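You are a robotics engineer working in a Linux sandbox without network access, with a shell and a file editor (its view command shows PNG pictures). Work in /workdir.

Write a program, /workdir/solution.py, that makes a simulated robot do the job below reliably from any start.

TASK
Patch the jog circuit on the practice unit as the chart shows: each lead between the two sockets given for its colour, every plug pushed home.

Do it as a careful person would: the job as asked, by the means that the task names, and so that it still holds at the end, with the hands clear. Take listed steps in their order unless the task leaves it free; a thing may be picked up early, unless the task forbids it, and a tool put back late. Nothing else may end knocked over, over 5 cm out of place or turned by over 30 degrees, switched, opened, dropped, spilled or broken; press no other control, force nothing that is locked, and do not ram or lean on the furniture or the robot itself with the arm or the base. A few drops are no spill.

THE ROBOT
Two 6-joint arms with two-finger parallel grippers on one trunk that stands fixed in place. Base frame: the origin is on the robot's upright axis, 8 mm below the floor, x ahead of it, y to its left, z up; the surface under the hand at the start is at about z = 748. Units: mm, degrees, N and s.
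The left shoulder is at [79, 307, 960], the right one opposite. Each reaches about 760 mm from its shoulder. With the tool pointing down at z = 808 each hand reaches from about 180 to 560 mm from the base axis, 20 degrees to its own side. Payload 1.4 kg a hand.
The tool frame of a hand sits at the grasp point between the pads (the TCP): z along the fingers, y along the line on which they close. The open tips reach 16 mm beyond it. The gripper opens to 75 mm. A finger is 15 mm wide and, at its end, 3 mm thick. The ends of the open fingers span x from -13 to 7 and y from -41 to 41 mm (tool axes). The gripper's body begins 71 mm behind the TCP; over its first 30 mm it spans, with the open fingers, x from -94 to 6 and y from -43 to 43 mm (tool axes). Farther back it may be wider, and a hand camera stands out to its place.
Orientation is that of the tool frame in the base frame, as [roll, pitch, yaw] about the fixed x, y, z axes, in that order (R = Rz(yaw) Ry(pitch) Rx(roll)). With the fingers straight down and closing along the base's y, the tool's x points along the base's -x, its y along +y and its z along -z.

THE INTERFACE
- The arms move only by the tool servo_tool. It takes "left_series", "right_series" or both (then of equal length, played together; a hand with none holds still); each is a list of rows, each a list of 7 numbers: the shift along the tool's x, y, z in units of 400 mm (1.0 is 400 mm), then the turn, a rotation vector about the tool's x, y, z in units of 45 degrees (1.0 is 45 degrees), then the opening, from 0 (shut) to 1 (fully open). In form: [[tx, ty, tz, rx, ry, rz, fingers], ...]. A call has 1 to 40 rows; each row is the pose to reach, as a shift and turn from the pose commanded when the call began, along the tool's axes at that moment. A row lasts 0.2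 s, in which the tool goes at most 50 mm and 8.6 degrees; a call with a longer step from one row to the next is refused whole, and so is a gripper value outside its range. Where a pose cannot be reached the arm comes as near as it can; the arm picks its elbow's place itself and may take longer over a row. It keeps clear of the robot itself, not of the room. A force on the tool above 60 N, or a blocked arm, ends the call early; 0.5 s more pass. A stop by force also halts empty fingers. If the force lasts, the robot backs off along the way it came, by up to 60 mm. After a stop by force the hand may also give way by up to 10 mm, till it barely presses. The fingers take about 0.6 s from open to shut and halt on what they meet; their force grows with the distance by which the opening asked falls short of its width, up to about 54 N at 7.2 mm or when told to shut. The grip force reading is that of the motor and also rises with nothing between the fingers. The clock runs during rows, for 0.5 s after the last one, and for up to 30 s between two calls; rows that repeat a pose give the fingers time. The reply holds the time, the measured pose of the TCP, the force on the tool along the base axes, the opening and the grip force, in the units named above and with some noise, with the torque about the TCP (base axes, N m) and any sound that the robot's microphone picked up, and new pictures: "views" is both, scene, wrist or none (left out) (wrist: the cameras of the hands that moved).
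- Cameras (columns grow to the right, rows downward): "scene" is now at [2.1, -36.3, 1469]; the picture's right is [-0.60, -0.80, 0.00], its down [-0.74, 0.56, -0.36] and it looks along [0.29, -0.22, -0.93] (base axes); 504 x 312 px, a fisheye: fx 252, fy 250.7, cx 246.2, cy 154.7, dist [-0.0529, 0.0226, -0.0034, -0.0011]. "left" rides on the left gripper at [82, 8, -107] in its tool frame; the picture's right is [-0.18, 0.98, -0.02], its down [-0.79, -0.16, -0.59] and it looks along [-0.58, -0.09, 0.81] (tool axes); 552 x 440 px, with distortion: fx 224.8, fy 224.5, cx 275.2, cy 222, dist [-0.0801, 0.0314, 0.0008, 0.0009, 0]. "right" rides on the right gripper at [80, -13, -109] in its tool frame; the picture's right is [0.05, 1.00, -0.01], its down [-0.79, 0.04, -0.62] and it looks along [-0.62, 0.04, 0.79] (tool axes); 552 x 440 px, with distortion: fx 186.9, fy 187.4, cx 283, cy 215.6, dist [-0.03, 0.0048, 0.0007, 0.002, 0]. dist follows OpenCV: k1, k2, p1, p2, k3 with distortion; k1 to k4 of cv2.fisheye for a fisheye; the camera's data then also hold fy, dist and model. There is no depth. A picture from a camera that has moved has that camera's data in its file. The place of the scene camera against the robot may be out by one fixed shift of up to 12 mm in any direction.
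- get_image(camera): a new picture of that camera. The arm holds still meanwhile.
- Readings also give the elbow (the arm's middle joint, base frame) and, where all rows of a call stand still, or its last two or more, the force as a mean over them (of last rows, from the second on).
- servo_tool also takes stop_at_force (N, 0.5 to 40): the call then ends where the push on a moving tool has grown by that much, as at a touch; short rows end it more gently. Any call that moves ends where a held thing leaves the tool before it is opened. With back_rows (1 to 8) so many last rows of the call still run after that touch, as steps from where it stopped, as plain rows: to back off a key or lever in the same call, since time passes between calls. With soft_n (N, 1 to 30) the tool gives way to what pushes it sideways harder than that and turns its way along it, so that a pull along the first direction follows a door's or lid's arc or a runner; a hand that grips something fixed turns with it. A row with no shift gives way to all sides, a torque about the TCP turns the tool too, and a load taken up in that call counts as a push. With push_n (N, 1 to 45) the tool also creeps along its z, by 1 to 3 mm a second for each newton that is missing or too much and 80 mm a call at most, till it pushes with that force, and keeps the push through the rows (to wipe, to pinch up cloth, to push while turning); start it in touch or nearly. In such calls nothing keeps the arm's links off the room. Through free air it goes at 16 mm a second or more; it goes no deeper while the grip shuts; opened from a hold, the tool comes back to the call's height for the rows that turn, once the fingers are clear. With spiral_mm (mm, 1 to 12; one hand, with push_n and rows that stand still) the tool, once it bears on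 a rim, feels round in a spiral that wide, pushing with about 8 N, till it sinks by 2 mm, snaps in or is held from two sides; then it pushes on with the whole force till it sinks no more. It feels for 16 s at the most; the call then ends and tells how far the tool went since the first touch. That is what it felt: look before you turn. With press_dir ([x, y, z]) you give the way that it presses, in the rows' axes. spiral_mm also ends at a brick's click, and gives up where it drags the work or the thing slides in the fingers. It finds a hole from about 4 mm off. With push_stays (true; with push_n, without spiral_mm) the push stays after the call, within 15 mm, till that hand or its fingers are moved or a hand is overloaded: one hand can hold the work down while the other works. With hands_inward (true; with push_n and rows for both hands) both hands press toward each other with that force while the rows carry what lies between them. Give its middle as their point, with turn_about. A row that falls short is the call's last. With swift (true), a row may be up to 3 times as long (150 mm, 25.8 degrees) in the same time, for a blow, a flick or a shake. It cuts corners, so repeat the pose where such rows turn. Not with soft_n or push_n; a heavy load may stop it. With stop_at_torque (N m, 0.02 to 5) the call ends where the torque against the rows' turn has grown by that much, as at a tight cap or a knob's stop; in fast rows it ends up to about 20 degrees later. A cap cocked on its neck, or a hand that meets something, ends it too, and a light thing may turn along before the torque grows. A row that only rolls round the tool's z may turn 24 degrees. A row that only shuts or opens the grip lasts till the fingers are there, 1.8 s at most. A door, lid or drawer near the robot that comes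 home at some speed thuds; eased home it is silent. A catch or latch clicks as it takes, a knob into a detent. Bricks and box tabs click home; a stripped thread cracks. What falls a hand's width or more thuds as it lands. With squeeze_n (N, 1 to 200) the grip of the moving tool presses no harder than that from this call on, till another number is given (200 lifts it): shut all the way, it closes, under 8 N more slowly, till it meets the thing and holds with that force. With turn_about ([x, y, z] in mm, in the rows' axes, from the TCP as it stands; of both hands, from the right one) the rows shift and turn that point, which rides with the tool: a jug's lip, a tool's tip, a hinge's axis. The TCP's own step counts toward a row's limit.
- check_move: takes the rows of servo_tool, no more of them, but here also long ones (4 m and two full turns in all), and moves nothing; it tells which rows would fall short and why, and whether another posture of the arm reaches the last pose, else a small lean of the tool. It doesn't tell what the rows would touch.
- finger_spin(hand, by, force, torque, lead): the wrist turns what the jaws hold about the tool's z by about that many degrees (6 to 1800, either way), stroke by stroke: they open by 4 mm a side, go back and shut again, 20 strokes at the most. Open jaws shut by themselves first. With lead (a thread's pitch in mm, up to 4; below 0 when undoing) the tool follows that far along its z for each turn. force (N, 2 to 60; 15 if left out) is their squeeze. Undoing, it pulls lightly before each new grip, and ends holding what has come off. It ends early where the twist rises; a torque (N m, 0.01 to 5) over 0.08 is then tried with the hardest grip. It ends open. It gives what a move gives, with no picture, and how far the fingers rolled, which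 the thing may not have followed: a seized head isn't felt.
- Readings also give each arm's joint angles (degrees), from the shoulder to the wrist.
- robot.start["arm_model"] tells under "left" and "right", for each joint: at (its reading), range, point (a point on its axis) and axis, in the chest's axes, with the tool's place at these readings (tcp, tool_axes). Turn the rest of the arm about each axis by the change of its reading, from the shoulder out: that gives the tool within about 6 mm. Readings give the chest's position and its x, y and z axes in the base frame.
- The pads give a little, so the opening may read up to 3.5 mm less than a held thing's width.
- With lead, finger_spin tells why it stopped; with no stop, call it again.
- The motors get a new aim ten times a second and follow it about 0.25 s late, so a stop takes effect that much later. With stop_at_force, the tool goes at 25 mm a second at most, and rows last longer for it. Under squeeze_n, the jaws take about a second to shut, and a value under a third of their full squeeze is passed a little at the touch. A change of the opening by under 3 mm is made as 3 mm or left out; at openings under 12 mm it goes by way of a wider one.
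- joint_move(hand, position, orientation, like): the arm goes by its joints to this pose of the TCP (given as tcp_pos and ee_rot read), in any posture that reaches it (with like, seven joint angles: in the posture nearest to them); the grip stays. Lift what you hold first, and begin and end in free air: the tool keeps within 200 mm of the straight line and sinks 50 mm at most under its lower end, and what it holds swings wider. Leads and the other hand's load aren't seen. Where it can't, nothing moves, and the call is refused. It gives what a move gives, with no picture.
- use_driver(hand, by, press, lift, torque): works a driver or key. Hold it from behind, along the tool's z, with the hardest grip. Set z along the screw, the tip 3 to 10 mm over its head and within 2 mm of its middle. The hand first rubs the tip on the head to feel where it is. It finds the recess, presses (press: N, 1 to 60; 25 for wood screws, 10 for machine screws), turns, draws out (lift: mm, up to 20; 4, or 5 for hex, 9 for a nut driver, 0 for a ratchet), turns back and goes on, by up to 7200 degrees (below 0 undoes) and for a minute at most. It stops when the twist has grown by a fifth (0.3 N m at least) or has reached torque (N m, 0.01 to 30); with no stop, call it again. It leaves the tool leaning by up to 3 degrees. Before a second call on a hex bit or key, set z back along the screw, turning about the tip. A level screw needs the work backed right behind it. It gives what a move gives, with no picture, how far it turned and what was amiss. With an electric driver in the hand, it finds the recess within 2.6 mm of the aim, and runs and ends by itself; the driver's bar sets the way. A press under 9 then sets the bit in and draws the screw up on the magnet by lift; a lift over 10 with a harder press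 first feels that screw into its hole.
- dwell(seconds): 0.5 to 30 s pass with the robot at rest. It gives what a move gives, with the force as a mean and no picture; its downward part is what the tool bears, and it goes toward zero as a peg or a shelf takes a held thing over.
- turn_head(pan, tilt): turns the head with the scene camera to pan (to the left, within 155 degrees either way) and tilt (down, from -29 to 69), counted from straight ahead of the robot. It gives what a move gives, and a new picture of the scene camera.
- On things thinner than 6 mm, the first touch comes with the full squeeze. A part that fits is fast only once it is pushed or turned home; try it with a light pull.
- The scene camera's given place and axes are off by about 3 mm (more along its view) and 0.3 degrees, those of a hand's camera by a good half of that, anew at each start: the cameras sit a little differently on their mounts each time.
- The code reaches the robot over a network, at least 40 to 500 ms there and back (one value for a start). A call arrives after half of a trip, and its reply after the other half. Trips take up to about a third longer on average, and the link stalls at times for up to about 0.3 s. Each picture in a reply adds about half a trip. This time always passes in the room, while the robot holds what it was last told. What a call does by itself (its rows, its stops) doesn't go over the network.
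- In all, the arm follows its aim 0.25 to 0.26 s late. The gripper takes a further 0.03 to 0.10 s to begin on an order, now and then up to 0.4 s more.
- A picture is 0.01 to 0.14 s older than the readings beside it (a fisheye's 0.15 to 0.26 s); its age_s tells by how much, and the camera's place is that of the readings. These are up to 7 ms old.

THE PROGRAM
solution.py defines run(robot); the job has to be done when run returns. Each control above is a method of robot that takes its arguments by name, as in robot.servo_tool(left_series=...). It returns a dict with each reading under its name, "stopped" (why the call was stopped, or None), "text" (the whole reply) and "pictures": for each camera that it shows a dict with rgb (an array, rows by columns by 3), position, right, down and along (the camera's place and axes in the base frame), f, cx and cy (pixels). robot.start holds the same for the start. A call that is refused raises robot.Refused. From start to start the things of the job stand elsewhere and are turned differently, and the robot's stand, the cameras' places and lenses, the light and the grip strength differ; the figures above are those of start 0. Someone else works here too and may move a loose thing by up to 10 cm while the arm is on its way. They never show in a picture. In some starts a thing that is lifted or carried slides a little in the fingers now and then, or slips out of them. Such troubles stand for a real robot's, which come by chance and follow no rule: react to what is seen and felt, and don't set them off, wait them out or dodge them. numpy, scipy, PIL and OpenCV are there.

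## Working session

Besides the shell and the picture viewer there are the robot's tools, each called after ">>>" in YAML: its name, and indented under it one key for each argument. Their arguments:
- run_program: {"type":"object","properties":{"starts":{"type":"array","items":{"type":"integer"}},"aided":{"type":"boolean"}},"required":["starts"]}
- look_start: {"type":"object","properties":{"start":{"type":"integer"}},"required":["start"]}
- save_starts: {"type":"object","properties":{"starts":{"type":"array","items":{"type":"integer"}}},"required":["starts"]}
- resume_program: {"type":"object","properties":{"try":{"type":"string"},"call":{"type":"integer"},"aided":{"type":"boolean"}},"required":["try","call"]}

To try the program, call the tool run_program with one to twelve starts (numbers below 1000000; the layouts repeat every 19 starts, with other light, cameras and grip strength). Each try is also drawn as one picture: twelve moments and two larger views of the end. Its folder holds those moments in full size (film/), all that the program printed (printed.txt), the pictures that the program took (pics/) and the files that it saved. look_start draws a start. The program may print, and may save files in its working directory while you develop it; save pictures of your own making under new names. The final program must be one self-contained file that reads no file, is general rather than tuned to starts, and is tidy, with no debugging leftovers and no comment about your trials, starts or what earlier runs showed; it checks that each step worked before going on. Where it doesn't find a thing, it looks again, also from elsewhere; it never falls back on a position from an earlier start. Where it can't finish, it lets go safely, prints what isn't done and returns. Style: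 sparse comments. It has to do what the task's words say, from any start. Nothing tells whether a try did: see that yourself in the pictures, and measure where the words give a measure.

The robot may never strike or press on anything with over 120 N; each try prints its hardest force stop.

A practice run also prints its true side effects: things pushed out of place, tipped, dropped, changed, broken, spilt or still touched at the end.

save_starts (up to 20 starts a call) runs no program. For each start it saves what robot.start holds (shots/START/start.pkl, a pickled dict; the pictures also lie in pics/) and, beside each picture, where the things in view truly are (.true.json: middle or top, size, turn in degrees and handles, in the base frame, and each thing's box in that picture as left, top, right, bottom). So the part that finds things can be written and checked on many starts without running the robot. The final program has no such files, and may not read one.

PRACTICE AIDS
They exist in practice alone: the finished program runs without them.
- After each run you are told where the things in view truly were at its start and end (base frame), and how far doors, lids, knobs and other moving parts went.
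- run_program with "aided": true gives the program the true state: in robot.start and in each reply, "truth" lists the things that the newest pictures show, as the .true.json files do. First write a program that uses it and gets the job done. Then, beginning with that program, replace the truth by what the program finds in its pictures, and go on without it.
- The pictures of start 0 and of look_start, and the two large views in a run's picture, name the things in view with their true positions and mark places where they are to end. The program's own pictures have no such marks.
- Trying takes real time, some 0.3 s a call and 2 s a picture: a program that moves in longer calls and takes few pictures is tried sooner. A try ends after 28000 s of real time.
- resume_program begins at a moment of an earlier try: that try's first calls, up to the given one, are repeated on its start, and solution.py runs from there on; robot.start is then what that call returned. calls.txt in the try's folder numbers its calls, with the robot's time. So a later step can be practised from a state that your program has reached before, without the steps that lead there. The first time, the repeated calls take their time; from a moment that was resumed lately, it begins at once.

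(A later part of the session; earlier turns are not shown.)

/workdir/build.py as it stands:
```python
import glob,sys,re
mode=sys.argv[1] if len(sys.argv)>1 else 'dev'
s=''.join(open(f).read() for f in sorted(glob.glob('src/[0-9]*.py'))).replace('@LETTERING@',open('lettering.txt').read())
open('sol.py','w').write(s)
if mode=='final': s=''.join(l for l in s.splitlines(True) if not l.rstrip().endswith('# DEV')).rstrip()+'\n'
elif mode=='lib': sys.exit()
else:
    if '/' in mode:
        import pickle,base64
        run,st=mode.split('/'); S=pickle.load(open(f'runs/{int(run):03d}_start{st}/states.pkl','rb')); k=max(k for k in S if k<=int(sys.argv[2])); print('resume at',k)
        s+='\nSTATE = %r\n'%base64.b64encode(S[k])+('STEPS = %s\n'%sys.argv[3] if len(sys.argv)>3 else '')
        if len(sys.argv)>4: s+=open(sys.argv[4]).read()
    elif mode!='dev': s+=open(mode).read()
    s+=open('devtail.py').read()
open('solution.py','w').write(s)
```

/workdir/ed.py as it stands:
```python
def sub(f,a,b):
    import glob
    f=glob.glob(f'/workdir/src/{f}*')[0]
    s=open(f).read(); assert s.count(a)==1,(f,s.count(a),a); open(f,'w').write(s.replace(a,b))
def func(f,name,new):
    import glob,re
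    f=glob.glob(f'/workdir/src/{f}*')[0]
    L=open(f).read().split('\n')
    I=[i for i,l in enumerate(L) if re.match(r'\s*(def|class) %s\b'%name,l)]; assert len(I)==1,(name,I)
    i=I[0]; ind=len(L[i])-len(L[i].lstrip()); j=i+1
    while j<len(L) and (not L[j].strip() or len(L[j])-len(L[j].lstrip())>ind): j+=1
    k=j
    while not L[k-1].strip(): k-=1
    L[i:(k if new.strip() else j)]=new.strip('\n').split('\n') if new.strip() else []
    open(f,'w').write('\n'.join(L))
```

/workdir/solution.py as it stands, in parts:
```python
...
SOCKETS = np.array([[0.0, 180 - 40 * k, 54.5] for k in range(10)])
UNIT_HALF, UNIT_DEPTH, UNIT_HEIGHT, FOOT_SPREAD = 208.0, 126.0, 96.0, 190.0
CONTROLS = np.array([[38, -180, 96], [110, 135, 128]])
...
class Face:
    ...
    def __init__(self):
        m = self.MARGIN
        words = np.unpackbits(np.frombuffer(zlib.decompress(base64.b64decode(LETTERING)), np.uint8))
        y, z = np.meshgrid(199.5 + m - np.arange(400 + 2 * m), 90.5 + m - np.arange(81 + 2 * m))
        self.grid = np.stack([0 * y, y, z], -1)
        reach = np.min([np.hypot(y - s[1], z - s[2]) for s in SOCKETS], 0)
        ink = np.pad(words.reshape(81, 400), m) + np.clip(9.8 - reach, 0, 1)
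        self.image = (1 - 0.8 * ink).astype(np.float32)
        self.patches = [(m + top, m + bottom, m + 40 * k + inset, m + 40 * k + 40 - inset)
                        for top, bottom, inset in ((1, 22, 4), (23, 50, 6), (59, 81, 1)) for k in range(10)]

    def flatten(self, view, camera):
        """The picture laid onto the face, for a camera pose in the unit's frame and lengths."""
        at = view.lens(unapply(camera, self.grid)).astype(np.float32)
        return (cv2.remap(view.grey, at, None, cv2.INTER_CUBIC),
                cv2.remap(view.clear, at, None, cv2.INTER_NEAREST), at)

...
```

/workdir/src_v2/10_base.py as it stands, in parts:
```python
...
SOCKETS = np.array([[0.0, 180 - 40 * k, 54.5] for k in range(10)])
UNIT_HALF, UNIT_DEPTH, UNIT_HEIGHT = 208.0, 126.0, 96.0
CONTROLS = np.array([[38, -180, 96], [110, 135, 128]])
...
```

```bash
cd /workdir && sed -n 1010,1420p solution.py
```

```text
    def find_unit(self, measured=False):
        """Takes the unit's place from the head's pictures, and its scale too unless that is measured."""
        best = (0.6, None)
        ahead = yaw_of(self.state[:2])
        for pan, tilt in ((0, 52), (35, 52), (-35, 52), (15, 62), (-15, 42), (65, 55), (-65, 55)):
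            view = self.head_view(ahead + pan, tilt)
            best = max(best, self.face.search(view, self.state[2]), key=lambda found: found[0])
            if best[0] > 0.8:
                break
        if best[1] is None:
            raise Trouble("the practice unit was not found")
        unit, scale = best[1]
        self.believe(np.r_[unit[:3, 3], yaw_of(unit[:3, 0]), self.scale if measured else scale, self.state[5:]])


def backward(plug):
    """Whether a plug lies off an end of the unit with its pin toward the robot."""
    return plug[0, 0] < -0.6 and abs(plug[1, 3]) > UNIT_HALF - 10


class Planner(Mover):
    """Chooses the hand and the grip for a plug, and a place to lay it down if it has to be taken anew."""
    # Grips as (tilt, lean, skew, shift toward the pin), each with a cost; only a firm one can plug in.
    TILTS = {31: 0, 26: 6, 37: 6, 23: 14}
    FIRM_GRIPS = [(cost + 1.5 * abs(lean) + 0.8 * abs(skew), (tilt, lean, skew, 0)) for tilt, cost in TILTS.items()
                  for lean in (0, -8, 8, -16, 16) for skew in (0, -14, 14, -27, 27)]
    ANY_GRIPS = sorted((0.4 * abs(tilt - 14) + abs(lean) + 0.6 * abs(skew) + cost, (tilt, lean, skew + about, shift))
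                       for tilt in (14, 0, 28, 42) for lean in (0, -13, 13, -26, 26) for skew in (0, -22, 22)
                       for about in (0, 180) for shift, cost in ((0, 0), (14, 14)))
    CORD_GRIPS = sorted((0.7 * tilt + 0.4 * abs(skew), (tilt, 0, skew + about, 6))
                        for tilt in (0, 14, 28) for skew in (0, -25, 25) for about in (0, 180))

    def __init__(self, robot):
        super().__init__(robot)
        self.workers, self.bench, self.cords = [], None, np.zeros((0, 3))

    def lying(self, place, yaw, height=0):
        """The pose of a plug that lies level, on the bench or above it."""
        return frame([*place[:2], max(height, BARREL_RADIUS * self.scale)], heading(yaw))

    def hold(self, tilt, lean=0, skew=0, shift=0):
        """The hand's pose in the frame of a plug that it takes off the bench."""
        depth = (BARREL_RADIUS * self.scale - 1.4 - 9 * abs(np.sin(np.radians(lean)))) / np.cos(np.radians(lean))
        tip = frame([np.interp(tilt, [0, 23, 31], [-10, -7.5, -4]), 0, -depth], hand_axes(0, tilt))
        return frame([(shift - 6) * self.scale, 0, 0], turn([lean, 0, 0]) @ heading(skew)) @ tip @ frame(-FINGERTIP)

    def gape(self, grip):
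        return 24 + 14 * abs(np.sin(np.radians(grip[2])))

    def hover(self, plug, grip, lift):
        return shifted(plug @ self.hold(*grip), heading(yaw_of(plug[:3, 0])) @ turn([grip[1], 0, 0]) @ UP * lift)

    def eased(self, arm, plug, grip):
        """The grip, skewed a little if the wrist doesn't turn that far."""
        return min(((*grip[:2], grip[2] + skew, grip[3]) for skew in (0, -4, 4, -8, 8, -12, 12)),
                   key=lambda other: max(0, 3 - arm.leeway(self.hover(plug, other, 0))))

    def awkwardness(self, arm, T, opening, socket=None):
        """A cost for how near a pose comes to the joints' ends, to solid things and to the cords."""
        leeway = arm.leeway(T)
        firm = self.clearance(arm, T, opening, self.obstacles(socket)) if leeway > 4 else -np.inf
        if firm < (0 if socket is None else -6):
            return np.inf
        soft = self.clearance(arm, T, opening, self.nuisances())
        return 2 * max(0, 10 - leeway) + max(0, 8 - firm) ** 2 + 2 * max(0, 8 - soft) + 60 * arm.misgivings(T)

    def headroom(self, ends, way=UP):
        """How far the fixed cords stay from a line that is lifted this way."""
        offsets, span = self.cords[self.cords[:, 2] > ends[:, 2].min()] - ends[0], (ends[1] - ends[0])[:2]
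        offsets = (offsets - np.outer(offsets[:, 2] / way[2], way))[:, :2]
        offsets -= np.outer(np.clip(offsets @ span / (span @ span), 0, 1), span)
        return np.linalg.norm(offsets, axis=1).min(initial=99)

    def openness(self, plug):
        """How much room a plug has to come up in; below 0 it lies under something."""
        return self.headroom(apply(plug, np.array([[-20, 0, 2], [28, 0, 2]]) * self.scale)) - 5

    def finger_room(self, plug, grip):
        low, reach = self.hover(plug, grip, 0), self.gape(grip) / 2 + 2
        tips = apply(low, FINGERTIP + [[-4, -reach, 0], [-4, reach, 0]])
        return self.headroom(tips, (self.hover(plug, grip, 1) - low)[:3, 3])

    def best_grip(self, arm, plug, grips, limit=np.inf):
        best = (limit, None)
        for cost, grip in grips:
            if cost >= best[0]:
                break
            room = self.finger_room(plug, grip)
            if room < 3:
                continue
            low, high = (self.hover(plug, grip, lift) for lift in (0, 60))
            cost += self.awkwardness(arm, low, self.gape(grip)) + 60 * arm.misgivings(high) + 6 * max(0, 12 - room)
            if cost < best[0] and self.awkwardness(arm, high, self.gape(grip)) < np.inf:
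                best = (cost, grip)
        return best if best[1] else (np.inf, None)

    def best_roll(self, arm, socket, hold):
        """The cost of plugging in with this hand, and the plug's pose at home, rolled as suits the arm."""
        options = []
        for roll in (0, -12, 12, -24, 24, -36, 36):
            seat = self.seat(socket) @ frame(rotation=turn([roll, 0, 0]))
            cost = abs(roll) + sum(self.awkwardness(arm, shifted(seat @ hold, shift), 14, socket)
                                   for shift in ([-1, 0, 0], [-20, 0, 0], [-35, 0, 20]))
            options.append((cost / 2, seat))
        return min(options, key=lambda option: option[0])

    def efforts(self, socket):
        """The cost of filling a socket for each hand and tilt."""
        return {(arm, tilt): self.best_roll(arm, socket, self.hold(tilt))[0] + 5 * (arm.side in self.parked)
                for arm in self.workers for tilt in self.TILTS}

    def cramped(self, socket):
        return min(self.efforts(socket).values()) > 28

    def pluggers(self, socket):
        """For each hand, the grips with which it can fill this socket; the cheapest first."""
        costs = self.efforts(socket)
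        least = min(costs.values())
        if least == np.inf:
            raise Trouble("no hand reaches socket %d from the left" % (socket + 1))
        return {arm: sorted((cost + costs[arm, grip[0]] - least, grip) for cost, grip in self.FIRM_GRIPS)
                for arm in self.workers}

    def plugger(self, socket):
        """The hand and the tilt that suit a socket best."""
        arm, grips = min(self.pluggers(socket).items(), key=lambda option: option[1][0])
        return arm, grips[0][1][0]

    def twist(self, arm, plug, goal, about=0):
        """A cost for turning a plug round with its tail toward the unit, which leaves a curl in the cord."""
        def swung(pose):
            outward = yaw_of(pose[:3, 3] - unapply(self.unit, arm.base))
            return outward + wrap(yaw_of(pose[:, 0]) + about - outward)

        return 250 * (backward(plug) and (swung(goal) - swung(plug)) * plug[1, 3] < 0)

    def direct(self, plug, pluggers, limit=np.inf):
        """The cost, hand and grip for taking a plug straight to its socket."""
        best = (np.inf, None, None)
        for arm, grips in pluggers.items():
            twist = self.twist(arm, plug, self.lying([-40, 0], 0))
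            cost, grip = self.best_grip(arm, plug, grips, min(limit, best[0]) - twist)
            if grip:
                best = (cost + twist, arm, grip)
        return best

    def inland(self, point):
        """How far a point lies within the part of the bench that things were seen to lie on."""
        return cv2.pointPolygonTest(self.bench, apply(self.unit, point)[:2].tolist(), True)

    def spots(self, plug, others, shunned):
        """Places on the bench to lay a plug down, each with a cost; the cheapest first."""
        spots = []
        for x, y in itertools.product((-70, -95, -20, 20, 60), range(-320, 321, 20)):
            margin, beside = self.inland([x, y, 0]), x > -70
            if margin < -25 or shunned[0] < y < shunned[1] or beside and abs(y) < UNIT_HALF + 50:
                continue
            cost = max(0, 5 - margin) + 45 * beside + 60 * past_corner(plug[:3, 3], y)
            # A lead that is turned round pushes its other plug toward the middle.
            cost += 0.7 * np.clip(230 - abs(y), 0, 60) * backward(plug)
            for yaw in range(-135, 136, 15):
                spot = self.lying([x, y], yaw)
                crowding = sum(max(0, 50 - apart(spot, other)) for other in others)
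                crowding += 2 * max(0, 15 - self.openness(spot))
                astray = 0.3 * max(0, -self.inland(apply(spot, [-130, 0, 0])))
                spots.append((cost + 0.2 * apart(spot, plug) + astray + 2 * crowding, spot))
        return sorted(spots, key=lambda spot: spot[0])

    def detour(self, plug, spots, socket, pluggers):
        """The cost, hand, grip and spot for laying a plug down where it is easier to take."""
        takers = []
        for arm, about in itertools.product(self.workers, (False, True)):
            cost, grip = self.best_grip(arm, plug, [one for one in self.ANY_GRIPS if (one[1][2] > 90) == about])
            if grip:
                takers.append((cost + 10 * (arm.side in self.parked), arm, grip, (grip[0], 0, 180 * about, 0)))
        best = (np.inf, None, None, None)
        plain = {arm: [one for one in grips if not any(one[1][1:])][:2] for arm, grips in pluggers.items()}
        for cost, spot in spots if takers else []:
            if cost >= best[0]:
                break
            options = []
            for taking, arm, grip, laid in takers:
                layings = [(cost + taking + self.twist(arm, plug, spot, laid[2]), laid)]
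                options.append((self.best_grip(arm, spot, layings, best[0])[0], arm, grip))
            cost, arm, grip = min(options, key=lambda option: option[0])
            for spring in (-15, 15):
                if cost < best[0]:
                    cost += min(self.direct(spot @ frame(rotation=heading(spring)), plain)[0],
                                200 + apart(spot, self.seat(socket)) / 2) / 2
            if cost < best[0]:
                best = (cost, arm, grip, spot)
        return best

    def drawing(self, plug, cord, pluggers):
        """The cost, hand, grip, place on the cord and pull for drawing a plug out into the open."""
        options = []
        for k, place in enumerate(cord[::3] or [plug]):
            handle = self.lying(place[:, 3], yaw_of(place[:, 0]), place[2, 3] - 4)
            yaw = yaw_of(apply(plug, [10, 0, 0]) - place[:3, 3])
            takers = [(arm, *self.best_grip(arm, handle, self.CORD_GRIPS)) for arm in self.workers]
            swings = (0, -30, 30, -60, 60)[:5 if k < 2 else 3]
            for swing, length in itertools.product(swings, (50, 85, 120, 160, 200)):
                pull = heading(yaw + swing) @ [-length, 0, 0]
                end = self.lying(plug[:3, 3] + pull, yaw + swing / 2)
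                cost = 4 * k + 0.15 * (abs(swing) + length) + 4 * max(0, 30 - self.openness(end))
                cost += 3 * max(0, 5 - self.inland(end[:3, 3])) + 0.3 * max(0, -self.inland(handle[:3, 3] + pull))
                options += [(cost + taking, arm, grip, handle, pull, end) for arm, taking, grip in takers if grip]
        best = (np.inf,)
        for cost, arm, grip, handle, pull, end in sorted(options, key=lambda option: option[0]):
            for way in (shifted(handle, pull * part / 4) for part in range(1, 5) if cost < best[0]):
                cost += self.awkwardness(arm, self.hover(way, grip, 5), 20) / 4 + 30 * (self.finger_room(way, grip) < 3)
            if cost < best[0]:
                cost += min(self.direct(end, pluggers, 80)[0], 80)
            if cost < best[0]:
                best = (cost, arm, grip, handle, pull)
        return best

    def hoisted(self, arm, tilt, y, height):
        """The cost and the hand's pose for letting a lead hang down in front of the face."""
        poses = [(0.2 * abs(yaw) + 0.2 * abs(pitch - 45),
                  frame([-55, y, height * self.scale], heading(yaw, pitch)) @ frame([55, 0, 0]) @ self.hold(tilt))
                 for yaw in (0, -25, 25, -50, 50) for pitch in (45, 30, 15)]
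        return min(((cost + self.awkwardness(arm, T, 14), T) for cost, T in poses), key=lambda option: option[0])

    def relaying(self, socket, sockets, tried):
        """The hand, its tilt, its poses, the far plug's place and the next socket for laying a lead anew."""
        ys = SOCKETS[:, 1] * self.scale
        loops = [[ys[k] for k in self.filled if self.filled[k] == colour and k != socket] for colour in HUES]
        options = []
        for arm, tilt, target in itertools.product(self.workers, (31, 23), sockets):
            reach = self.TILTS[tilt] + sum(self.best_roll(arm, k, self.hold(tilt))[0] for k in (socket, target))
            for y in range(-250, 251, 20):
                crowding = sum(np.clip(min(y - min(loop), max(loop) - y) + 80, 0, 80) for loop in loops if loop)
                crowding += sum(40 for earlier in tried if abs(y - earlier) < 100)
                options.append((reach + 2 * crowding + 0.4 * abs(abs(y - ys[target]) - 300), arm, tilt, y, target))
        best = (np.inf, None)
        for cost, arm, tilt, y, target in sorted(options, key=lambda option: option[0]):
            if cost + 10 < best[0]:
                costs, lifts = zip(self.hoisted(arm, tilt, ys[socket], 360), self.hoisted(arm, tilt, y, 425))
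                best = min(best, (cost + sum(costs), (arm, tilt, lifts, y, target)), key=lambda option: option[0])
        if best[1] is None:
            raise Trouble("no hand can lift the %s lead" % self.filled[socket])
        return best[1]


def next_aim(missed, depth):
    """The likeliest offset of a socket that was missed; a pin that meets the face late sits higher than it seemed."""
    grid = np.array(list(itertools.product(range(-7, 8), range(-10, 11))))
    free = grid[np.linalg.norm(grid[:, None] - missed, axis=-1).min(1) >= 3]
    likely = [0, 0.3 - 0.45 * np.clip(depth, -8, 8)]
    return free[np.linalg.norm((free - likely) * [1.1, 1], axis=1).argmin()]


class Handler(Planner):
    """Picks plugs up, lays them down and plugs them in."""
    # Pushes in N, each with how far the plug is rocked in pitch and how often in yaw, which walks it in.
    # The slack one leans sideways instead and so tells if the socket has caught the pin.
    PUSHES = [(0, 0, 0), (5, 0, 0), (9, 0, 2), (11, 1, 2), (12, 0, 4), (-2, 0, 0), (10, 2, 4), (13, 0, 8), (14, 0, 8),
              (15, 0, 8), (11, 2, 4), *((force, 0, 8) for force in (16, 17, 18, 19, 20, 22, 24, 26, 28, 31, 35))]
    # The downward share of a push: enough to keep the unit in place, too little to jam the pin.
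    DIP = 0.4
    # How many mm the readings run ahead of the hand for each N that it exerts.
    GIVE = 0.22
    BARREL_WIDTHS = (8.5, 14)

    def __init__(self, robot):
        super().__init__(robot)
        self.firmness, self.berth, self.phantoms = 20, None, []

    def pick(self, arm, colour, plug, grip):
        """Takes a plug and lifts it; gives its pose in the hand."""
        arm.opening = self.gape(grip)
        view = self.travel(arm, self.hover(plug, grip, 60))
        arm.place(view)
        level = plug[2, 3] - BARREL_RADIUS * self.scale
        found = self.loose_plugs(view, colour, low=plug[:2, 3] - 90, high=plug[:2, 3] + 90, height=level)
        near = [seen for seen, _ in found if apart(seen, plug) < 25 and seen[:3, 0] @ plug[:3, 0] > 0.85]
        if not near:
            self.phantoms.append(plug)
            outline = Outline(view, colour, plug, self.scale, 15)
            if outline.overlap(plug) < 0.15 or outline.seen.mean() > 0.45:
                raise Trouble("the %s plug is not where it was" % colour)
        plug = near[0] if near and level < 2 else plug
        for _ in range(3):
            grip = self.eased(arm, plug, grip)
            view = self.look(arm, self.move(arm, self.hover(plug, grip, 20), speed=60, rest=2, views="wrist"))
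            plug = self.refit(arm, view, colour, plug)
            grip = self.eased(arm, plug, grip)
            view, rise = self.touch_down(arm, plug, grip, level > 2)
            meant = view.tool @ np.linalg.inv(self.hold(*grip))
            plug = shifted(plug, UP * rise)
            if plug[2, 3] > BARREL_RADIUS + level + 6:
                raise Trouble("something is in the way at the %s plug" % colour)
            plug = self.refit(arm, view, colour, plug)
            if (abs(unapply(meant, plug[:3, 3])) < [3.5, 4, 5]).all():
                break
        arm.origin = view.tool
        self.grip(arm, 0)
        self.check_grip(arm, colour)
        view = self.look(arm, self.move(arm, self.hover(plug, self.eased(arm, plug, grip), 35), speed=80, rest=1,
                                        views="wrist"))
        return self.in_hand(arm, view, colour, np.linalg.inv(arm.origin) @ plug)

    def refit(self, arm, view, colour, plug):
        """The plug as a closer picture shows it, unless something hides it there."""
        arm.place(view)
        seen, overlap = fit_plug([view], colour, plug, self.scale, [10, 10, 0.01, 20, 0.03])
        return seen if overlap > 0.7 and Outline(view, colour, seen, self.scale, 2).visible > 0.7 else plug

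    def touch_down(self, arm, plug, grip, raised):
        """Lowers the fingers around a plug; gives the view from there and how much sooner than meant they bore."""
        self.move(arm, self.hover(plug, grip, 16), self.hover(plug, grip, 8), speed=40, rest=2)
        free = min(arm.force[2], 6)
        for depth in range(1, 3 if raised else 11, 2):
            if arm.force[2] - free < 3:
                self.move(arm, self.hover(plug, grip, -depth), speed=30, rest=2)
        borne = arm.force[2] - free >= 3
        if arm.force[2] > 11:
            self.command(arm, [shifted(arm.command, 1.5 * UP)], 30, 1)
        view = self.look(arm, strained=True)
        arm.place(view)
        tips = apply(view.tool, [FINGERTIP + [0, side * (arm.width / 2 + 2), 0] for side in (-1, 1)])
        rise = tips[:, 2].min() - 1.4 + BARREL_RADIUS * self.scale - plug[2, 3]
        return view, rise * borne

    def check_grip(self, arm, colour, widths=(1, 20)):
        if not widths[0] < arm.width / self.scale < widths[1]:
            raise Trouble("the %s plug is not in the fingers" % colour)

    def in_hand(self, arm, view, colour, held):
        """The plug's pose between the pads; a picture shows all of it but its distance from the camera."""
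        self.check_grip(arm, colour)
        axis = held[:3, 0] * [1, 0, 1] / np.hypot(held[0, 0], held[2, 0])
        across = np.array([0, np.sign(held[1, 1]), 0])
        guess = view.tool @ frame(held[:3, 3] * [1, 0, 1], np.c_[axis, across, np.cross(axis, across)])
        add_silhouette(view, colour, guess, self.scale)
        level, free = (fit_plug([view], colour, guess, self.scale, [0.3, 0.3, 1, 0.6, pitch]) for pitch in (0.2, 2))
        plug, overlap = level if -7 < difference(guess, free[0])[4] < 9 else free
        ray = (guess - view.pose)[:3, 3] / apart(guess, view.pose)
        plug = shifted(plug, ray * (ray @ (guess - plug)[:3, 3]))
        return np.linalg.inv(view.tool) @ (plug if overlap > 0.6 else guess)

    def load(self, held):
        return apply(held, np.linspace([-20, 0, -3], [PIN_END, 0, 0], 4) * self.scale)

    def set_down(self, arm, goal):
        self.command(arm, [arm.reading_for(goal)], 50, 1)
        self.grip(arm, 24)
        across = arm.command[:3, 1]
        self.command(arm, [shifted(arm.command, 55 * (UP - across * across[2]))], 100)

    def draw(self, arm, grip, handle, pull):
        """Takes a lead by its cord and draws it along the bench."""
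        arm.opening = self.gape(grip)
        self.travel(arm, self.hover(handle, grip, 70))
        self.move(arm, self.hover(handle, grip, 20), speed=60)
        view, _ = self.touch_down(arm, handle, grip, handle[2, 3] > 12)
        arm.origin = view.tool
        self.grip(arm, 0)
        self.carry(arm, [shifted(arm.origin, 6 * UP + pull * part) for part in np.linspace(0, 1, 10)], 60)
        self.set_down(arm, shifted(arm.origin, pull + 2 * UP))

    def lay_down(self, arm, colour, held, spot):
        goal = min((spot @ frame(rotation=heading(yaw)) @ np.linalg.inv(held) for yaw in (0, -8, 8, -16, 16)),
                   key=lambda T: max(0, 6 - arm.leeway(T)))
        self.travel(arm, shifted(goal, 30 * UP), self.load(held))
        self.check_grip(arm, colour)
        self.set_down(arm, shifted(goal, UP * max(0, -apply(goal, FINGER_SKIN)[:, 2].min())))

    def drawn_clear(self, arm):
        """Backs a hand off the face; tells whether it came, as it doesn't with a plug that is caught."""
        here = arm.true(arm.read)
        if here[0, 3] < -50 or abs(here[1, 3]) > UNIT_HALF or here[2, 3] > UNIT_HEIGHT:
            return True
        self.move(arm, shifted(here, [-22, 0, 0]), speed=40, rest=2)
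        return arm.true(arm.read)[0, 3] < here[0, 3] - 11

    def let_go(self, arm):
        """Puts back whatever a hand still holds."""
        if arm.opening > 0:
            return
        here = goal = arm.true(arm.command)
        if arm.width > 1:
            goal = arm.origin
            try:
                if apart(here, goal) > 40 and not self.drawn_clear(arm):
                    goal = here
                elif apart(here, goal) > 40:
                    self.travel(arm, shifted(goal, 35 * UP), self.load(np.linalg.inv(self.hold(31))))
            except Trouble:
                here = arm.true(arm.command)
                goal = shifted(here, UP * (goal - here)[2, 3])
        self.set_down(arm, goal)

    def align(self, arm, view, goal):
        """Steers the hand by the face until it is at the goal; gives the last view."""
        for _ in range(4):
            if not view.anchored or apart(view.tool, goal) < 1:
                break
            step = np.linalg.inv(view.tool) @ goal
            view = self.look(arm, self.move(arm, arm.true(arm.command) @ step, speed=50, rest=2, views="wrist"))
        if not view.anchored or apart(view.tool, goal) > 5:
            raise Trouble("the %s hand does not line up with the socket" % arm.side)
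        return view

    def rocking(self, arm, aim, held, force, pitch=0, count=0):
        """Commands that rock a held plug about its socket's mouth while its pin exerts a force."""
        pivot, pin = apply(aim @ held, [BARREL_HALF, 0, 0]), apply(held, [PIN_END * self.scale, 0, 0])
        yaw = min(0.27 * abs(force[0]), 6)
        turns = [heading(yaw * side, pitch * (-1) ** k) for k in range(count) for side in (1, -1)] + [np.eye(3)]
```

```bash
cd /workdir && sed -n 1420,1830p solution.py
```

```text
        turns = [heading(yaw * side, pitch * (-1) ** k) for k in range(count) for side in (1, -1)] + [np.eye(3)]
        return [arm.loaded(arm.reading_for(frame(pivot, R) @ frame(-pivot) @ aim), pin, self.unit[:3, :3] @ force)
                for R in turns]

    def press(self, arm, view, held, seat, limit):
        """Pushes a plug on with growing force, up to a limit; tells whether the socket caught it, and how deep."""
        start, aim = view.tool, arm.true(arm.command)
        way, stroke = (seat - start @ held)[0, 3], STROKE * self.scale
        gone, trim, lead = np.zeros(3), np.zeros(3), arm.true(arm.read)[0, 3]
        caught = self.snap_heard = False
        depth, aside = 0, np.sign(seat[1, 3] - unapply(self.unit, arm.base)[1])

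        def pushing(force, *rocks):
            ahead = np.clip(gone[0], way - stroke + 1, way + 10) + 3
            load = trim + [force, 5 * aside * (force < 0), -(self.DIP + 0.1) * force]
            return self.rocking(arm, shifted(aim, [ahead, 0, 0]), held, load, *rocks)

        for force, *rocks in self.PUSHES:
            if force > limit:
                continue
            # An arm that lags too far behind its command stops as blocked.
            while force > 10 and apart(*pushing(force), arm.read) > 97:
                force -= 1
            reply = self.command(arm, pushing(force, *rocks), 120 if force else 25, 2, "wrist")
            view = self.look(arm, reply, strained=True)
            seen, felt = (view.tool - start)[:3, 3], arm.true(arm.read)[0, 3] - lead - self.GIVE * force
            trusted = view.anchored and seen[0] < min(way + 14, felt + 10)
            gone = seen if trusted else np.r_[min(felt, way + 2), seen[1:] / 2]
            slid = felt - gone[0]
            if slid > 5.5:
                self.unsettle(slid)
                self.firmness, limit = max(min(force - 2, self.firmness), 12), 0
            astray = np.hypot(*gone[1:]) > 6.5 + 2 * caught
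            caught |= force < 0 and not astray and stroke - way + gone[0] > max(-1, depth - 3.5)
            if self.snap_heard or reply["short"] or astray:
                break
            exerted = -arm.force @ self.unit[:3, :3]
            if force > 5:
                depth = stroke - way + gone[0]
                trim = np.clip(trim - 0.3 * np.array([0, exerted[1], exerted[2] + self.DIP * force]), -5, 5)
        self.command(arm, [arm.reading_for(shifted(aim, np.clip(gone + [1, 0, 0], -8, [way + 14, 8, 8])))], 150, 1)
        return caught or self.snap_heard, depth

    def leave(self, arm, colour, socket):
        """Lets go of a plug in its socket and sees how it sits."""
        self.filled[socket], self.presses[socket] = colour, self.presses.get(socket, 0) + 1
        self.unseated.add(socket)
        if self.snap_heard:
            self.snapped.add(socket)
        self.grip(arm, 24)
        here = arm.true(arm.command)
        self.judge(self.look(arm, self.move(arm, shifted(here, [-4, 0, 25]), shifted(here, [-10, 0, 55]), speed=90,
                                            rest=2, views="wrist")), socket)

    def standing_out(self, view, socket, colour, sure=0.65):
        """How far a plug stands out of its socket, or None if none shows there."""
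        seat = self.seat(socket)
        plug, overlap = fit_plug([view], colour, seat, self.scale, [8, 0.5, 0.1, 2, 0.5])
        gap = (seat - plug)[0, 3]
        shown = view.anchored and Outline(view, colour, plug, self.scale, 2).visible > 0.6
        return gap if shown and overlap > sure and -6 < gap < STROKE + 3 else None

    def judge(self, view, socket):
        """Notes whether a plug is home: flush, and either heard to snap or pressed hard to no further effect."""
        gap = self.standing_out(view, socket, self.filled[socket])
        if gap is not None:
            self.unseated.add(socket)
            if gap < (2.5 if socket in self.snapped else 0.3 if self.presses[socket] > 3 else -np.inf):
                self.unseated.remove(socket)
        return gap

    def insert(self, arm, colour, held, socket):
        _, seat = self.best_roll(arm, socket, np.linalg.inv(held))

        def before(gap, offset):
            return shifted(seat, [-STROKE * self.scale - gap, *offset]) @ np.linalg.inv(held)

        view = self.travel(arm, before(20, (0, 20)), self.load(held))
        missed, depths = [], []
        for _ in range(10):
            offset = next_aim(missed, np.median(depths)) if missed else (0, 0)
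            self.check_grip(arm, colour, self.BARREL_WIDTHS)
            held = self.in_hand(arm, view, colour, held)
            if self.clearance(arm, seat @ np.linalg.inv(held), 14, self.obstacles(socket)) < -9:
                raise Trouble("the %s plug sits askew in the fingers" % colour)
            caught, depth = self.press(arm, self.align(arm, view, before(7, offset)), held, seat, self.firmness)
            if caught:
                return self.leave(arm, colour, socket)
            missed, depths = [*missed, offset], [*depths, depth]
            here = arm.true(arm.command)
            view = self.look(arm, self.move(arm, shifted(here, (before(18, offset) - here)[:3, 3] * [1, 0, 0]),
                                            speed=50, rest=2, views="wrist"), strained=True)
            if (view.tool - before(5, offset))[0, 3] > 0:
                return self.leave(arm, colour, socket)
            view = self.look(arm, self.move(arm, before(20, (0, 20)), speed=60, rest=1, views="wrist"))
        raise Trouble("the %s plug doesn't find its socket" % colour)

    def regrip(self, arm, tilt, socket, gap):
        """Takes hold of a plug in its socket; gives the view, the plug's pose in the hand and its pose at home."""
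        hold = shifted(self.hold(tilt), [-1, 0, -1])
        _, seat = self.best_roll(arm, socket, hold)
        goal = shifted(seat @ hold, [-max(gap, 0), 0, 0])
        arm.opening = 26
        view = self.align(arm, self.travel(arm, shifted(goal, [-8, 0, 45])), shifted(goal, [-2, 0, 20]))
        self.align(arm, view, goal)
        arm.origin = arm.true(arm.command)
        view = self.look(arm, self.grip(arm, 0, "wrist"), strained=True)
        self.check_grip(arm, self.filled[socket], self.BARREL_WIDTHS)
        return view, np.linalg.inv(hold), seat

    def withdraw(self, arm, tilt, socket, gap):
        """Rocks a plug out of its socket again; gives its pose in the hand."""
        _, held, seat = self.regrip(arm, tilt, socket, gap)
        aim, start = arm.true(arm.command), arm.true(arm.read)
        self.unseated.add(socket)
        self.snapped.discard(socket)
        for force, *rocks in self.PUSHES:
            if 0 < force < 25:
                self.command(arm, self.rocking(arm, aim, held, np.array([-1, 0, 0.1]) * force, *rocks), 120, 2)
                if (start - arm.true(arm.read))[0, 3] > STROKE + 5 + self.GIVE * force:
                    self.forget(socket)
                    arm.origin = frame([-80, seat[1, 3], BARREL_RADIUS + 3]) @ np.linalg.inv(held)
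                    return held
        raise Trouble("a %s plug doesn't come out again" % self.filled[socket])

    def forget(self, socket):
        del self.filled[socket], self.presses[socket]
        self.unseated.discard(socket)
        self.snapped.discard(socket)

    def push_home(self, socket, gap):
        """Takes a new grip on a plug that stands out of its socket and presses it harder than before."""
        colour = self.filled[socket]
        if np.linalg.norm(self.middle() - self.berth) > 36:
            raise Trouble("the unit gives way before the %s plug goes home" % colour)
        arm, tilt = self.plugger(socket)
        self.press(arm, *self.regrip(arm, tilt, socket, gap), self.firmness + 4 * self.presses[socket] - 3)
        self.leave(arm, colour, socket)


class Job(Handler):
    def __init__(self, robot):
        super().__init__(robot)
        self.wiring, self.setbacks, self.in_doubt = {}, [], False
        self.loose, self.tails = {colour: [] for colour in HUES}, np.zeros((0, 3))
        self.detours, self.hauls = dict.fromkeys(HUES, 0), {colour: [] for colour in HUES}

    def calibrate(self, arm):
        """Learns a hand's errors from its fingertips and the face; tells whether that worked."""
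        fixes, tips = 0, False
        near = np.clip(unapply(self.unit, arm.base)[1], -90, 90)
        for y, distance, tilts, yaw in ((near, 250, (40, 30, 20), 0), (near / 2, 260, (15, 30), 0),
                                        (near + 50, 240, (30, 20), 35), (near - 50, 240, (30, 20), -35)):
            view = self.peek([-15, y, 30], distance, tilts, [arm], yaw, 30 if tips else 75)
            fixes += bool(view and view.anchored)
            if view and not tips:
                tips = self.sight_tips(arm, self.look(arm, self.grip(arm, 30, "wrist"), True), view)
        return fixes > 0

    def confirm_unit(self):
        """Makes sure of where the unit stands, if need be with the head."""
        for y in (0, 60, -60):
            view = self.peek([-15, y, 30], 260, (30, 20, 40), self.workers)
            if view and view.anchored:
                return
            for arm in self.arms.values():
                self.park(arm)
            self.find_unit(measured=True)
            self.unsettle()
        raise Trouble("the unit's face is not to be seen")

    def study_chart(self):
        for y, distance in ((0, 400), (90, 380), (-90, 380), (0, 470), (40, 340)):
            view = self.peek([260, y, 100], distance, (50, 42, 58), self.workers)
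            found = view and read_chart(view)
            if found:
                self.wiring, row = found
                self.chart = self.unit @ row
                return
        raise Trouble("the chart could not be read")

    def survey(self, colours):
        """Looks about until all plugs of these colours are accounted for; gives the last view."""
        known = [plug[:3, 3] for colour in colours for plug in self.loose[colour]]
        places = [(-40, 230), (-40, -230), (-90, 0), (40, 290), (40, -290), (-120, 150), (-120, -150)]
        if known:
            middle = np.mean(known, 0)[:2]
            places = [middle, *sorted(places, key=lambda place: np.linalg.norm(place - middle))]
        found, wanted = {colour: [] for colour in colours}, dict.fromkeys(colours, 2)
        for x, y in places:
            view = self.peek([x, y, 0], 280, (5, 20, 35), self.workers)
            for colour in colours if view else []:
                for socket in set(self.wiring[colour]) - set(self.filled):
                    if self.standing_out(view, socket, colour, 0.76) is not None:
                        self.filled[socket], self.presses[socket] = colour, 1
                        self.unseated.add(socket)
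                merged = []
                for plug, overlap in sorted(found[colour] + self.loose_plugs(view, colour), key=lambda fit: -fit[1]):
                    if all(apart(plug, other) > 22 for other, _ in merged):
                        merged.append((plug, overlap))
                found[colour], wanted[colour] = merged, 2 - list(self.filled.values()).count(colour)
            if all(sum(overlap > 0.76 for _, overlap in found[colour]) >= wanted[colour] for colour in colours):
                break
        for colour in colours:
            real = [plug for plug, overlap in found[colour] if overlap > 0.76 or self.plausible(plug)]
            self.loose[colour] = real[:wanted[colour]]
        return view

    def study(self, colour, view):
        """Adds views from other sides, which tell if a loose plug is propped up and where the cords run."""
        middle = np.mean([plug[:3, 3] for plug in self.loose[colour]], 0)
        views = [view, *(self.peek(middle + [0, y, 0], 210, tilts, self.workers)
                         for y, tilts in ((80, (5, 20, 35)), (0, (35, 45, 25)), (-80, (5, 20, 35))))]
        views = [view for view in views if view and view.anchored]
        for k, plug in enumerate(self.loose[colour]):
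            showing = [view for view in views if Outline(view, colour, plug, self.scale).visible > 0.8]
            seen, overlap = fit_plug(showing, colour, plug, self.scale, [10, 10, 8, 20, 15])
            if len(showing) > 2 and overlap > 0.65:
                self.loose[colour][k] = seen if (seen - plug)[2, 3] > 3 else self.lying(seen[:2, 3], yaw_of(seen[:, 0]))
        self.tails = lead_points(views, colour, middle)
        cords = [lead_points(views, other, middle) for other in set(self.filled.values()) - {colour}]
        for socket in self.filled:
            own = trace_cord(self.tails, self.seat(socket), self.scale)[:16] if self.filled[socket] == colour else []
            cords += [apply(self.seat(socket), np.linspace([-45, 0, 0], [15, 0, 0], 16)),
                      *(apply(place, [[0, 0, 0], [4, 0, 0]]) for place in own)]
        cords = np.concatenate([np.zeros((0, 3)), *cords])
        self.cords = cords[(cords[:, 0] < 0) & (abs(cords[:, 1]) < 255)]

    def plausible(self, plug):
        on_bench = self.bench is None or self.inland(plug[:3, 3]) > -45
        on_bench &= plug[0, 3] + PIN_END * plug[0, 0] < 12 or abs(plug[1, 3]) > UNIT_HALF * self.scale - 10
        return on_bench and all(apart(plug, phantom) > 30 for phantom in self.phantoms)

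    def shadow(self, colour, margin=20):
        """The stretch of bench that a lead will hang over, and the other leads' plugs that lie there."""
        right, left = np.sort(SOCKETS[self.wiring[colour], 1] * self.scale) + [-margin, margin]
        return (right, left), [(other, plug) for other in HUES if other != colour
                               for plug in self.loose[other] if right < plug[1, 3] < left and plug[0, 3] < 0]

    def advance(self, colour, plugs, shunned=(0, 0)):
        """Plugs one of these plugs in or, where that is awkward or not wanted yet, gets it somewhere better."""
        middle = np.mean([plug[1, 3] for plug in plugs])
        free = [socket for socket in self.wiring[colour] if socket not in self.filled]
        socket = min(free, key=lambda k: (self.cramped(k), abs(SOCKETS[k, 1] - middle)))
        pluggers, toll = self.pluggers(socket), 45 + 15 * self.detours[colour]
        bare = [plug for plug in plugs if self.openness(plug) > 0]
        plans = [(550 + 100 * len(self.hauls[colour]) if len(free) == 1 else 1e6, self.haul, ())]

        def consider(action, plug, extra, cost, *how):
            plans.append((cost + extra + self.leaving(colour, plug), action, (plug, *how)))

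        def least():
            return min(plan[0] for plan in plans)

        for plug in bare if shunned == (0, 0) else []:
            consider(self.plug_in, plug, 0, *self.direct(plug, pluggers), socket)
        for plug in bare if least() > toll else []:
            others = [other for lead in self.loose.values() for other in lead if other is not plug]
            consider(self.relay, plug, toll, *self.detour(plug, self.spots(plug, others, shunned), socket, pluggers))
        for plug in plugs if least() > toll + 60 else []:
            cord = trace_cord(self.tails, plug, self.scale)
            consider(self.draw_out, plug, toll + 60, *self.drawing(plug, cord, pluggers))
        _, action, how = min(plans, key=lambda plan: plan[0])
        action(colour, *how)

    def leaving(self, colour, plug):
        """A cost for the mate that stays behind: the cord pushes it on, toward the bench's edge or the face."""
        return sum(0.8 * max(0, abs(mate[1, 3]) - 220) if mate[0, 0] < -0.6 or mate[0, 3] > 0 else
                   0.8 * np.clip((plug - mate)[0, 3], 0, 50) + 0.4 * max(0, mate[0, 3] + 60)
                   for mate in self.loose[colour] if mate is not plug and not self.detours[colour])

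    def take(self, colour, plug, arm, grip):
        arm.mishaps.append(self.hover(plug, grip, 0))
        held = self.pick(arm, colour, plug, grip)
        arm.mishaps.pop()
        return held

    def plug_in(self, colour, plug, arm, grip, socket):
        self.insert(arm, colour, self.take(colour, plug, arm, grip), socket)
        self.loose[colour] = [other for other in self.loose[colour] if other is not plug]
        self.detours[colour] = 0

    def relay(self, colour, plug, arm, grip, spot):
        self.lay_down(arm, colour, self.take(colour, plug, arm, grip), spot)
        self.moved(colour, plug, spot)

    def draw_out(self, colour, plug, arm, grip, handle, pull):
        arm.mishaps.append(self.hover(handle, grip, 0))
        self.moved(colour, plug, shifted(plug, pull))
        self.draw(arm, grip, handle, pull)

    def moved(self, colour, plug, spot):
        self.loose[colour] = [spot if other is plug else other for other in self.loose[colour]]
        self.detours[colour] += 1

    def haul(self, colour):
        """Lifts a lead by its first plug and lays it anew, when the second one isn't seen or can't be taken."""
        seated = [socket for socket in self.wiring[colour] if socket in self.filled]
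        if not seated or len(self.hauls[colour]) > 5:
            raise Trouble("no %s plug is to be had" % colour)
        for socket, gap in self.inspect(seated).items():
            arm, tilt, lifts, y, target = self.relaying(socket, self.wiring[colour], self.hauls[colour])
            self.hauls[colour].append(y)
            held = self.withdraw(arm, tilt, socket, gap)
            for lift in lifts:
                self.carry(arm, self.route(arm, lift, self.load(held)), 80)
            self.loose[colour] = [frame([-55, y, 0])]
            self.insert(arm, colour, held, target)

    def open_leads(self):
        return [colour for colour, sockets in self.wiring.items() if not set(sockets) <= set(self.filled)]

    def next_plug(self):
        def burden(colour):
            begun = colour in self.filled.values()
            covered = np.mean([len(self.shadow(colour, margin)[1]) for margin in range(20, 101, 10)])
            return np.ptp(self.wiring[colour]) + 2 * covered - 99 * begun

        colour = min(self.open_leads(), key=burden)
        (right, left), covered = self.shadow(colour)
        clearing = covered and colour not in self.filled.values() and self.detours[covered[0][0]] < 3
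        moved = covered[0][0] if clearing else colour
        view = self.survey([moved])
        if not self.loose[moved]:
            self.haul(moved)
            return
        self.study(moved, view)
        plugs = [plug for other, plug in self.shadow(colour)[1] if other == moved] if clearing else self.loose[colour]
        if plugs:
            self.advance(moved, plugs, (right - 45, left + 45) if clearing else (0, 0))

    def inspect(self, sockets):
        """Looks at plugs in their sockets, forgets those that are gone, and gives how far the others stand out."""
        gaps = {}
        for socket in sorted(sockets):
            for tilts, yaw in (((15, 28, 5), 0), ((28, 15), 25), ((5, 15), -25)):
                if socket in gaps:
                    break
                view = self.peek(self.seat(socket)[:3, 3] - [0, 20, 0], 210, tilts, self.workers, yaw)
                seen = {k: self.judge(view, k) for k in (socket, socket + 1) if view and k in sockets}
                gaps.update({k: gap for k, gap in seen.items() if gap is not None})
            if socket not in gaps:
                self.forget(socket)
        return gaps

    def prepare(self):
        for arm in self.arms.values():
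            self.move(arm, *arm.between(arm.true(arm.read), self.home(arm)), speed=240)
            self.parked.add(arm.side)
        self.find_unit()
        nearest = sorted(self.arms.values(), key=lambda arm: np.linalg.norm(arm.base - self.unit[:3, 3]))
        self.workers = [arm for arm in nearest if self.calibrate(arm)]
        self.study_chart()
        self.survey(list(HUES))
        ground = [*corners([0, -UNIT_HALF, 0], [UNIT_DEPTH, UNIT_HALF, 0]) * self.scale,
                  *(plug[:3, 3] for lead in self.loose.values() for plug in lead)]
        self.berth = self.middle()
        self.bench = cv2.convexHull(apply(self.unit, ground)[:, :2].astype(np.float32))

    def step(self):
        """Does the next thing that is due; tells whether the job is then seen to be done."""
        if self.bench is None:
            self.prepare()
        if self.in_doubt:
            self.confirm_unit()
            self.in_doubt = False
        # Hard pushes wait until all plugs are in.
        due = [k for k in self.unseated if self.presses[k] < 3 or not self.open_leads()]
        if due:
            socket = min(due, key=self.presses.get)
            gaps = self.inspect([socket])
            if socket in self.unseated:
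                self.push_home(socket, gaps[socket])
                if socket in self.unseated and self.presses[socket] > 2:
                    raise Trouble("a %s plug doesn't go home" % self.filled[socket])
        elif self.open_leads():
            self.next_plug()
        else:
            self.inspect(list(self.filled))
            return not self.unseated and not self.open_leads()
        return False

    def attempt(self, action, *arguments):
        try:
            return action(*arguments)
        except Trouble as trouble:
            self.setbacks.append(str(trouble))
            self.in_doubt = True
            return None

    def run(self):
        done = False
        for _ in range(50):
            done = self.attempt(self.step)
            for arm in self.arms.values():
                self.attempt(self.let_go, arm)
            if done or len(self.setbacks) >= 20:
                break
        for arm in self.arms.values():
            self.attempt(self.park, arm)
        if done:
            print("All eight plugs are home.")
        else:
            undone = {*self.open_leads(), *(self.filled[socket] for socket in self.unseated)} if self.wiring else HUES
            print("Not done: %s. Last trouble: %s." % (", ".join("the %s lead" % colour for colour in sorted(undone))
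                                                     or "the last check", ["none", *self.setbacks][-1]))


def run(robot):
    Job(robot).run()
```

```bash
cd /workdir && cat > unused.py <<'E'
import ast,re,collections,builtins,symtable
s=open('solution.py').read(); t=ast.parse(s)
loads=collections.Counter(); stores=collections.Counter()
for n in ast.walk(t):
    if isinstance(n,ast.Name): (loads if isinstance(n.ctx,ast.Load) else stores)[n.id]+=1
    elif isinstance(n,ast.Attribute): (loads if isinstance(n.ctx,ast.Load) else stores)[n.attr]+=1
    elif isinstance(n,(ast.FunctionDef,ast.ClassDef)): stores[n.name]+=1
    elif isinstance(n,ast.alias): stores[n.asname or n.name]+=1
print('never loaded:',[k for k in stores if not loads[k]])
for f in ast.walk(t):
    if isinstance(f,ast.FunctionDef):
        L={n.id for n in ast.walk(f) if isinstance(n,ast.Name) and isinstance(n.ctx,ast.Load)}
        S={n.id for n in ast.walk(f) if isinstance(n,ast.Name) and isinstance(n.ctx,ast.Store)}|{a.arg for a in f.args.args}
        u=S-L-{'_','self'}
        if u: print(f.name,u)
top=symtable.symtable(s,'s','exec'); G={x.get_name() for x in top.get_symbols() if x.is_assigned() or x.is_imported() or x.is_namespace()}
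def walk(tb):
    for x in tb.get_symbols():
        if x.is_global() and x.get_name() not in G and not hasattr(builtins,x.get_name()): print('undefined',tb.get_name(),x.get_name())
    for c in tb.get_children(): walk(c)
walk(top)
selfl={n.attr for n in ast.walk(t) if isinstance(n,ast.Attribute) and isinstance(n.value,ast.Name) and n.value.id in('self','arm','view') and isinstance(n.ctx,ast.Load)}
print('attrs never stored',[k for k in selfl if not stores[k]])
E
python3 unused.py; grep -n "open(\|pickle\|DEV\|note(" solution.py | head; grep -n "DEV" src/60_job.py | cut -c1-170 | head -30
```

```text
never loaded: ['FOOT_SPREAD', '_']
slide {'at'}
attrs never stored []
18:                dbg('tips', tips, arm.errors[12:15])  # DEV
40:                dbg('chart', self.wiring, pp(row))  # DEV
59:                        dbg('NOTE census', socket)  # DEV
60:                        if self.bench is None: self.snapped.add(socket); self.judge(view, socket)  # DEV
71:            for plug, overlap in found[colour]: dbg('survey', colour, pp(plug), overlap, err(colour, plug))  # DEV
83:            dbg('study', len(views), len(showing), pp(seen), overlap, err(colour, seen))  # DEV
85:                if (seen - plug)[2, 3] > 3: dbg('NOTE raised', pp(seen)[[2, 4]].round())  # DEV
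131:        if how: dbg('PLAN', colour, socket, [round(p[0]) if p[0] < 1e5 else None for p in plans], how[1].side, how[2], pp(how[0]), *([pp(how[3])] if action != self.pl
132:        else: dbg('PLAN', colour, socket, [round(p[0]) if p[0] < 1e5 else None for p in plans], pp(plugs[0]))  # DEV
157:        dbg('NOTE draw', pull[:2].round())  # DEV
174:            dbg('NOTE haul', y, target, round(self.note))  # DEV
214:                dbg('NOTE gone', socket)  # DEV
229:        if self.filled: ground += [[-110, 230, 0], [-100, -210, 0], [60, -300, 0], [60, 300, 0]]  # DEV
240:        if self.berth is None: self.berth = self.middle()  # DEV
261:            dbg('TROUBLE', trouble)  # DEV
272:            if len(self.setbacks) >= 6 or NOW[0] > 750: break  # DEV
277:        self.head_view(yaw_of(self.state[:3]), 55)  # DEV
278:        print(sorted(self.snapped), len(self.setbacks))  # DEV
```

```bash
cd /workdir && python3 - <<'E'
from ed import *
sub('10',"UNIT_HALF, UNIT_DEPTH, UNIT_HEIGHT, FOOT_SPREAD = 208.0, 126.0, 96.0, 190.0","UNIT_HALF, UNIT_DEPTH, UNIT_HEIGHT = 208.0, 126.0, 96.0")
sub('20',"""        m = self.MARGIN
        flat, clear, at = self.flatten(view, camera)""","""        m = self.MARGIN
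        flat, clear, _ = self.flatten(view, camera)""")
sub('60',"except Trouble as trouble:","except (Trouble, ValueError, cv2.error) as trouble:")
E
python3 build.py final; python3 unused.py; python3 -c "import solution; print('ok')"; cp solution.py final_v1.py; md5sum solution.py
```

```text
never loaded: ['_']
attrs never stored []
ok
ab340e0bcbceb62b88887062ba727f5d  solution.py
```

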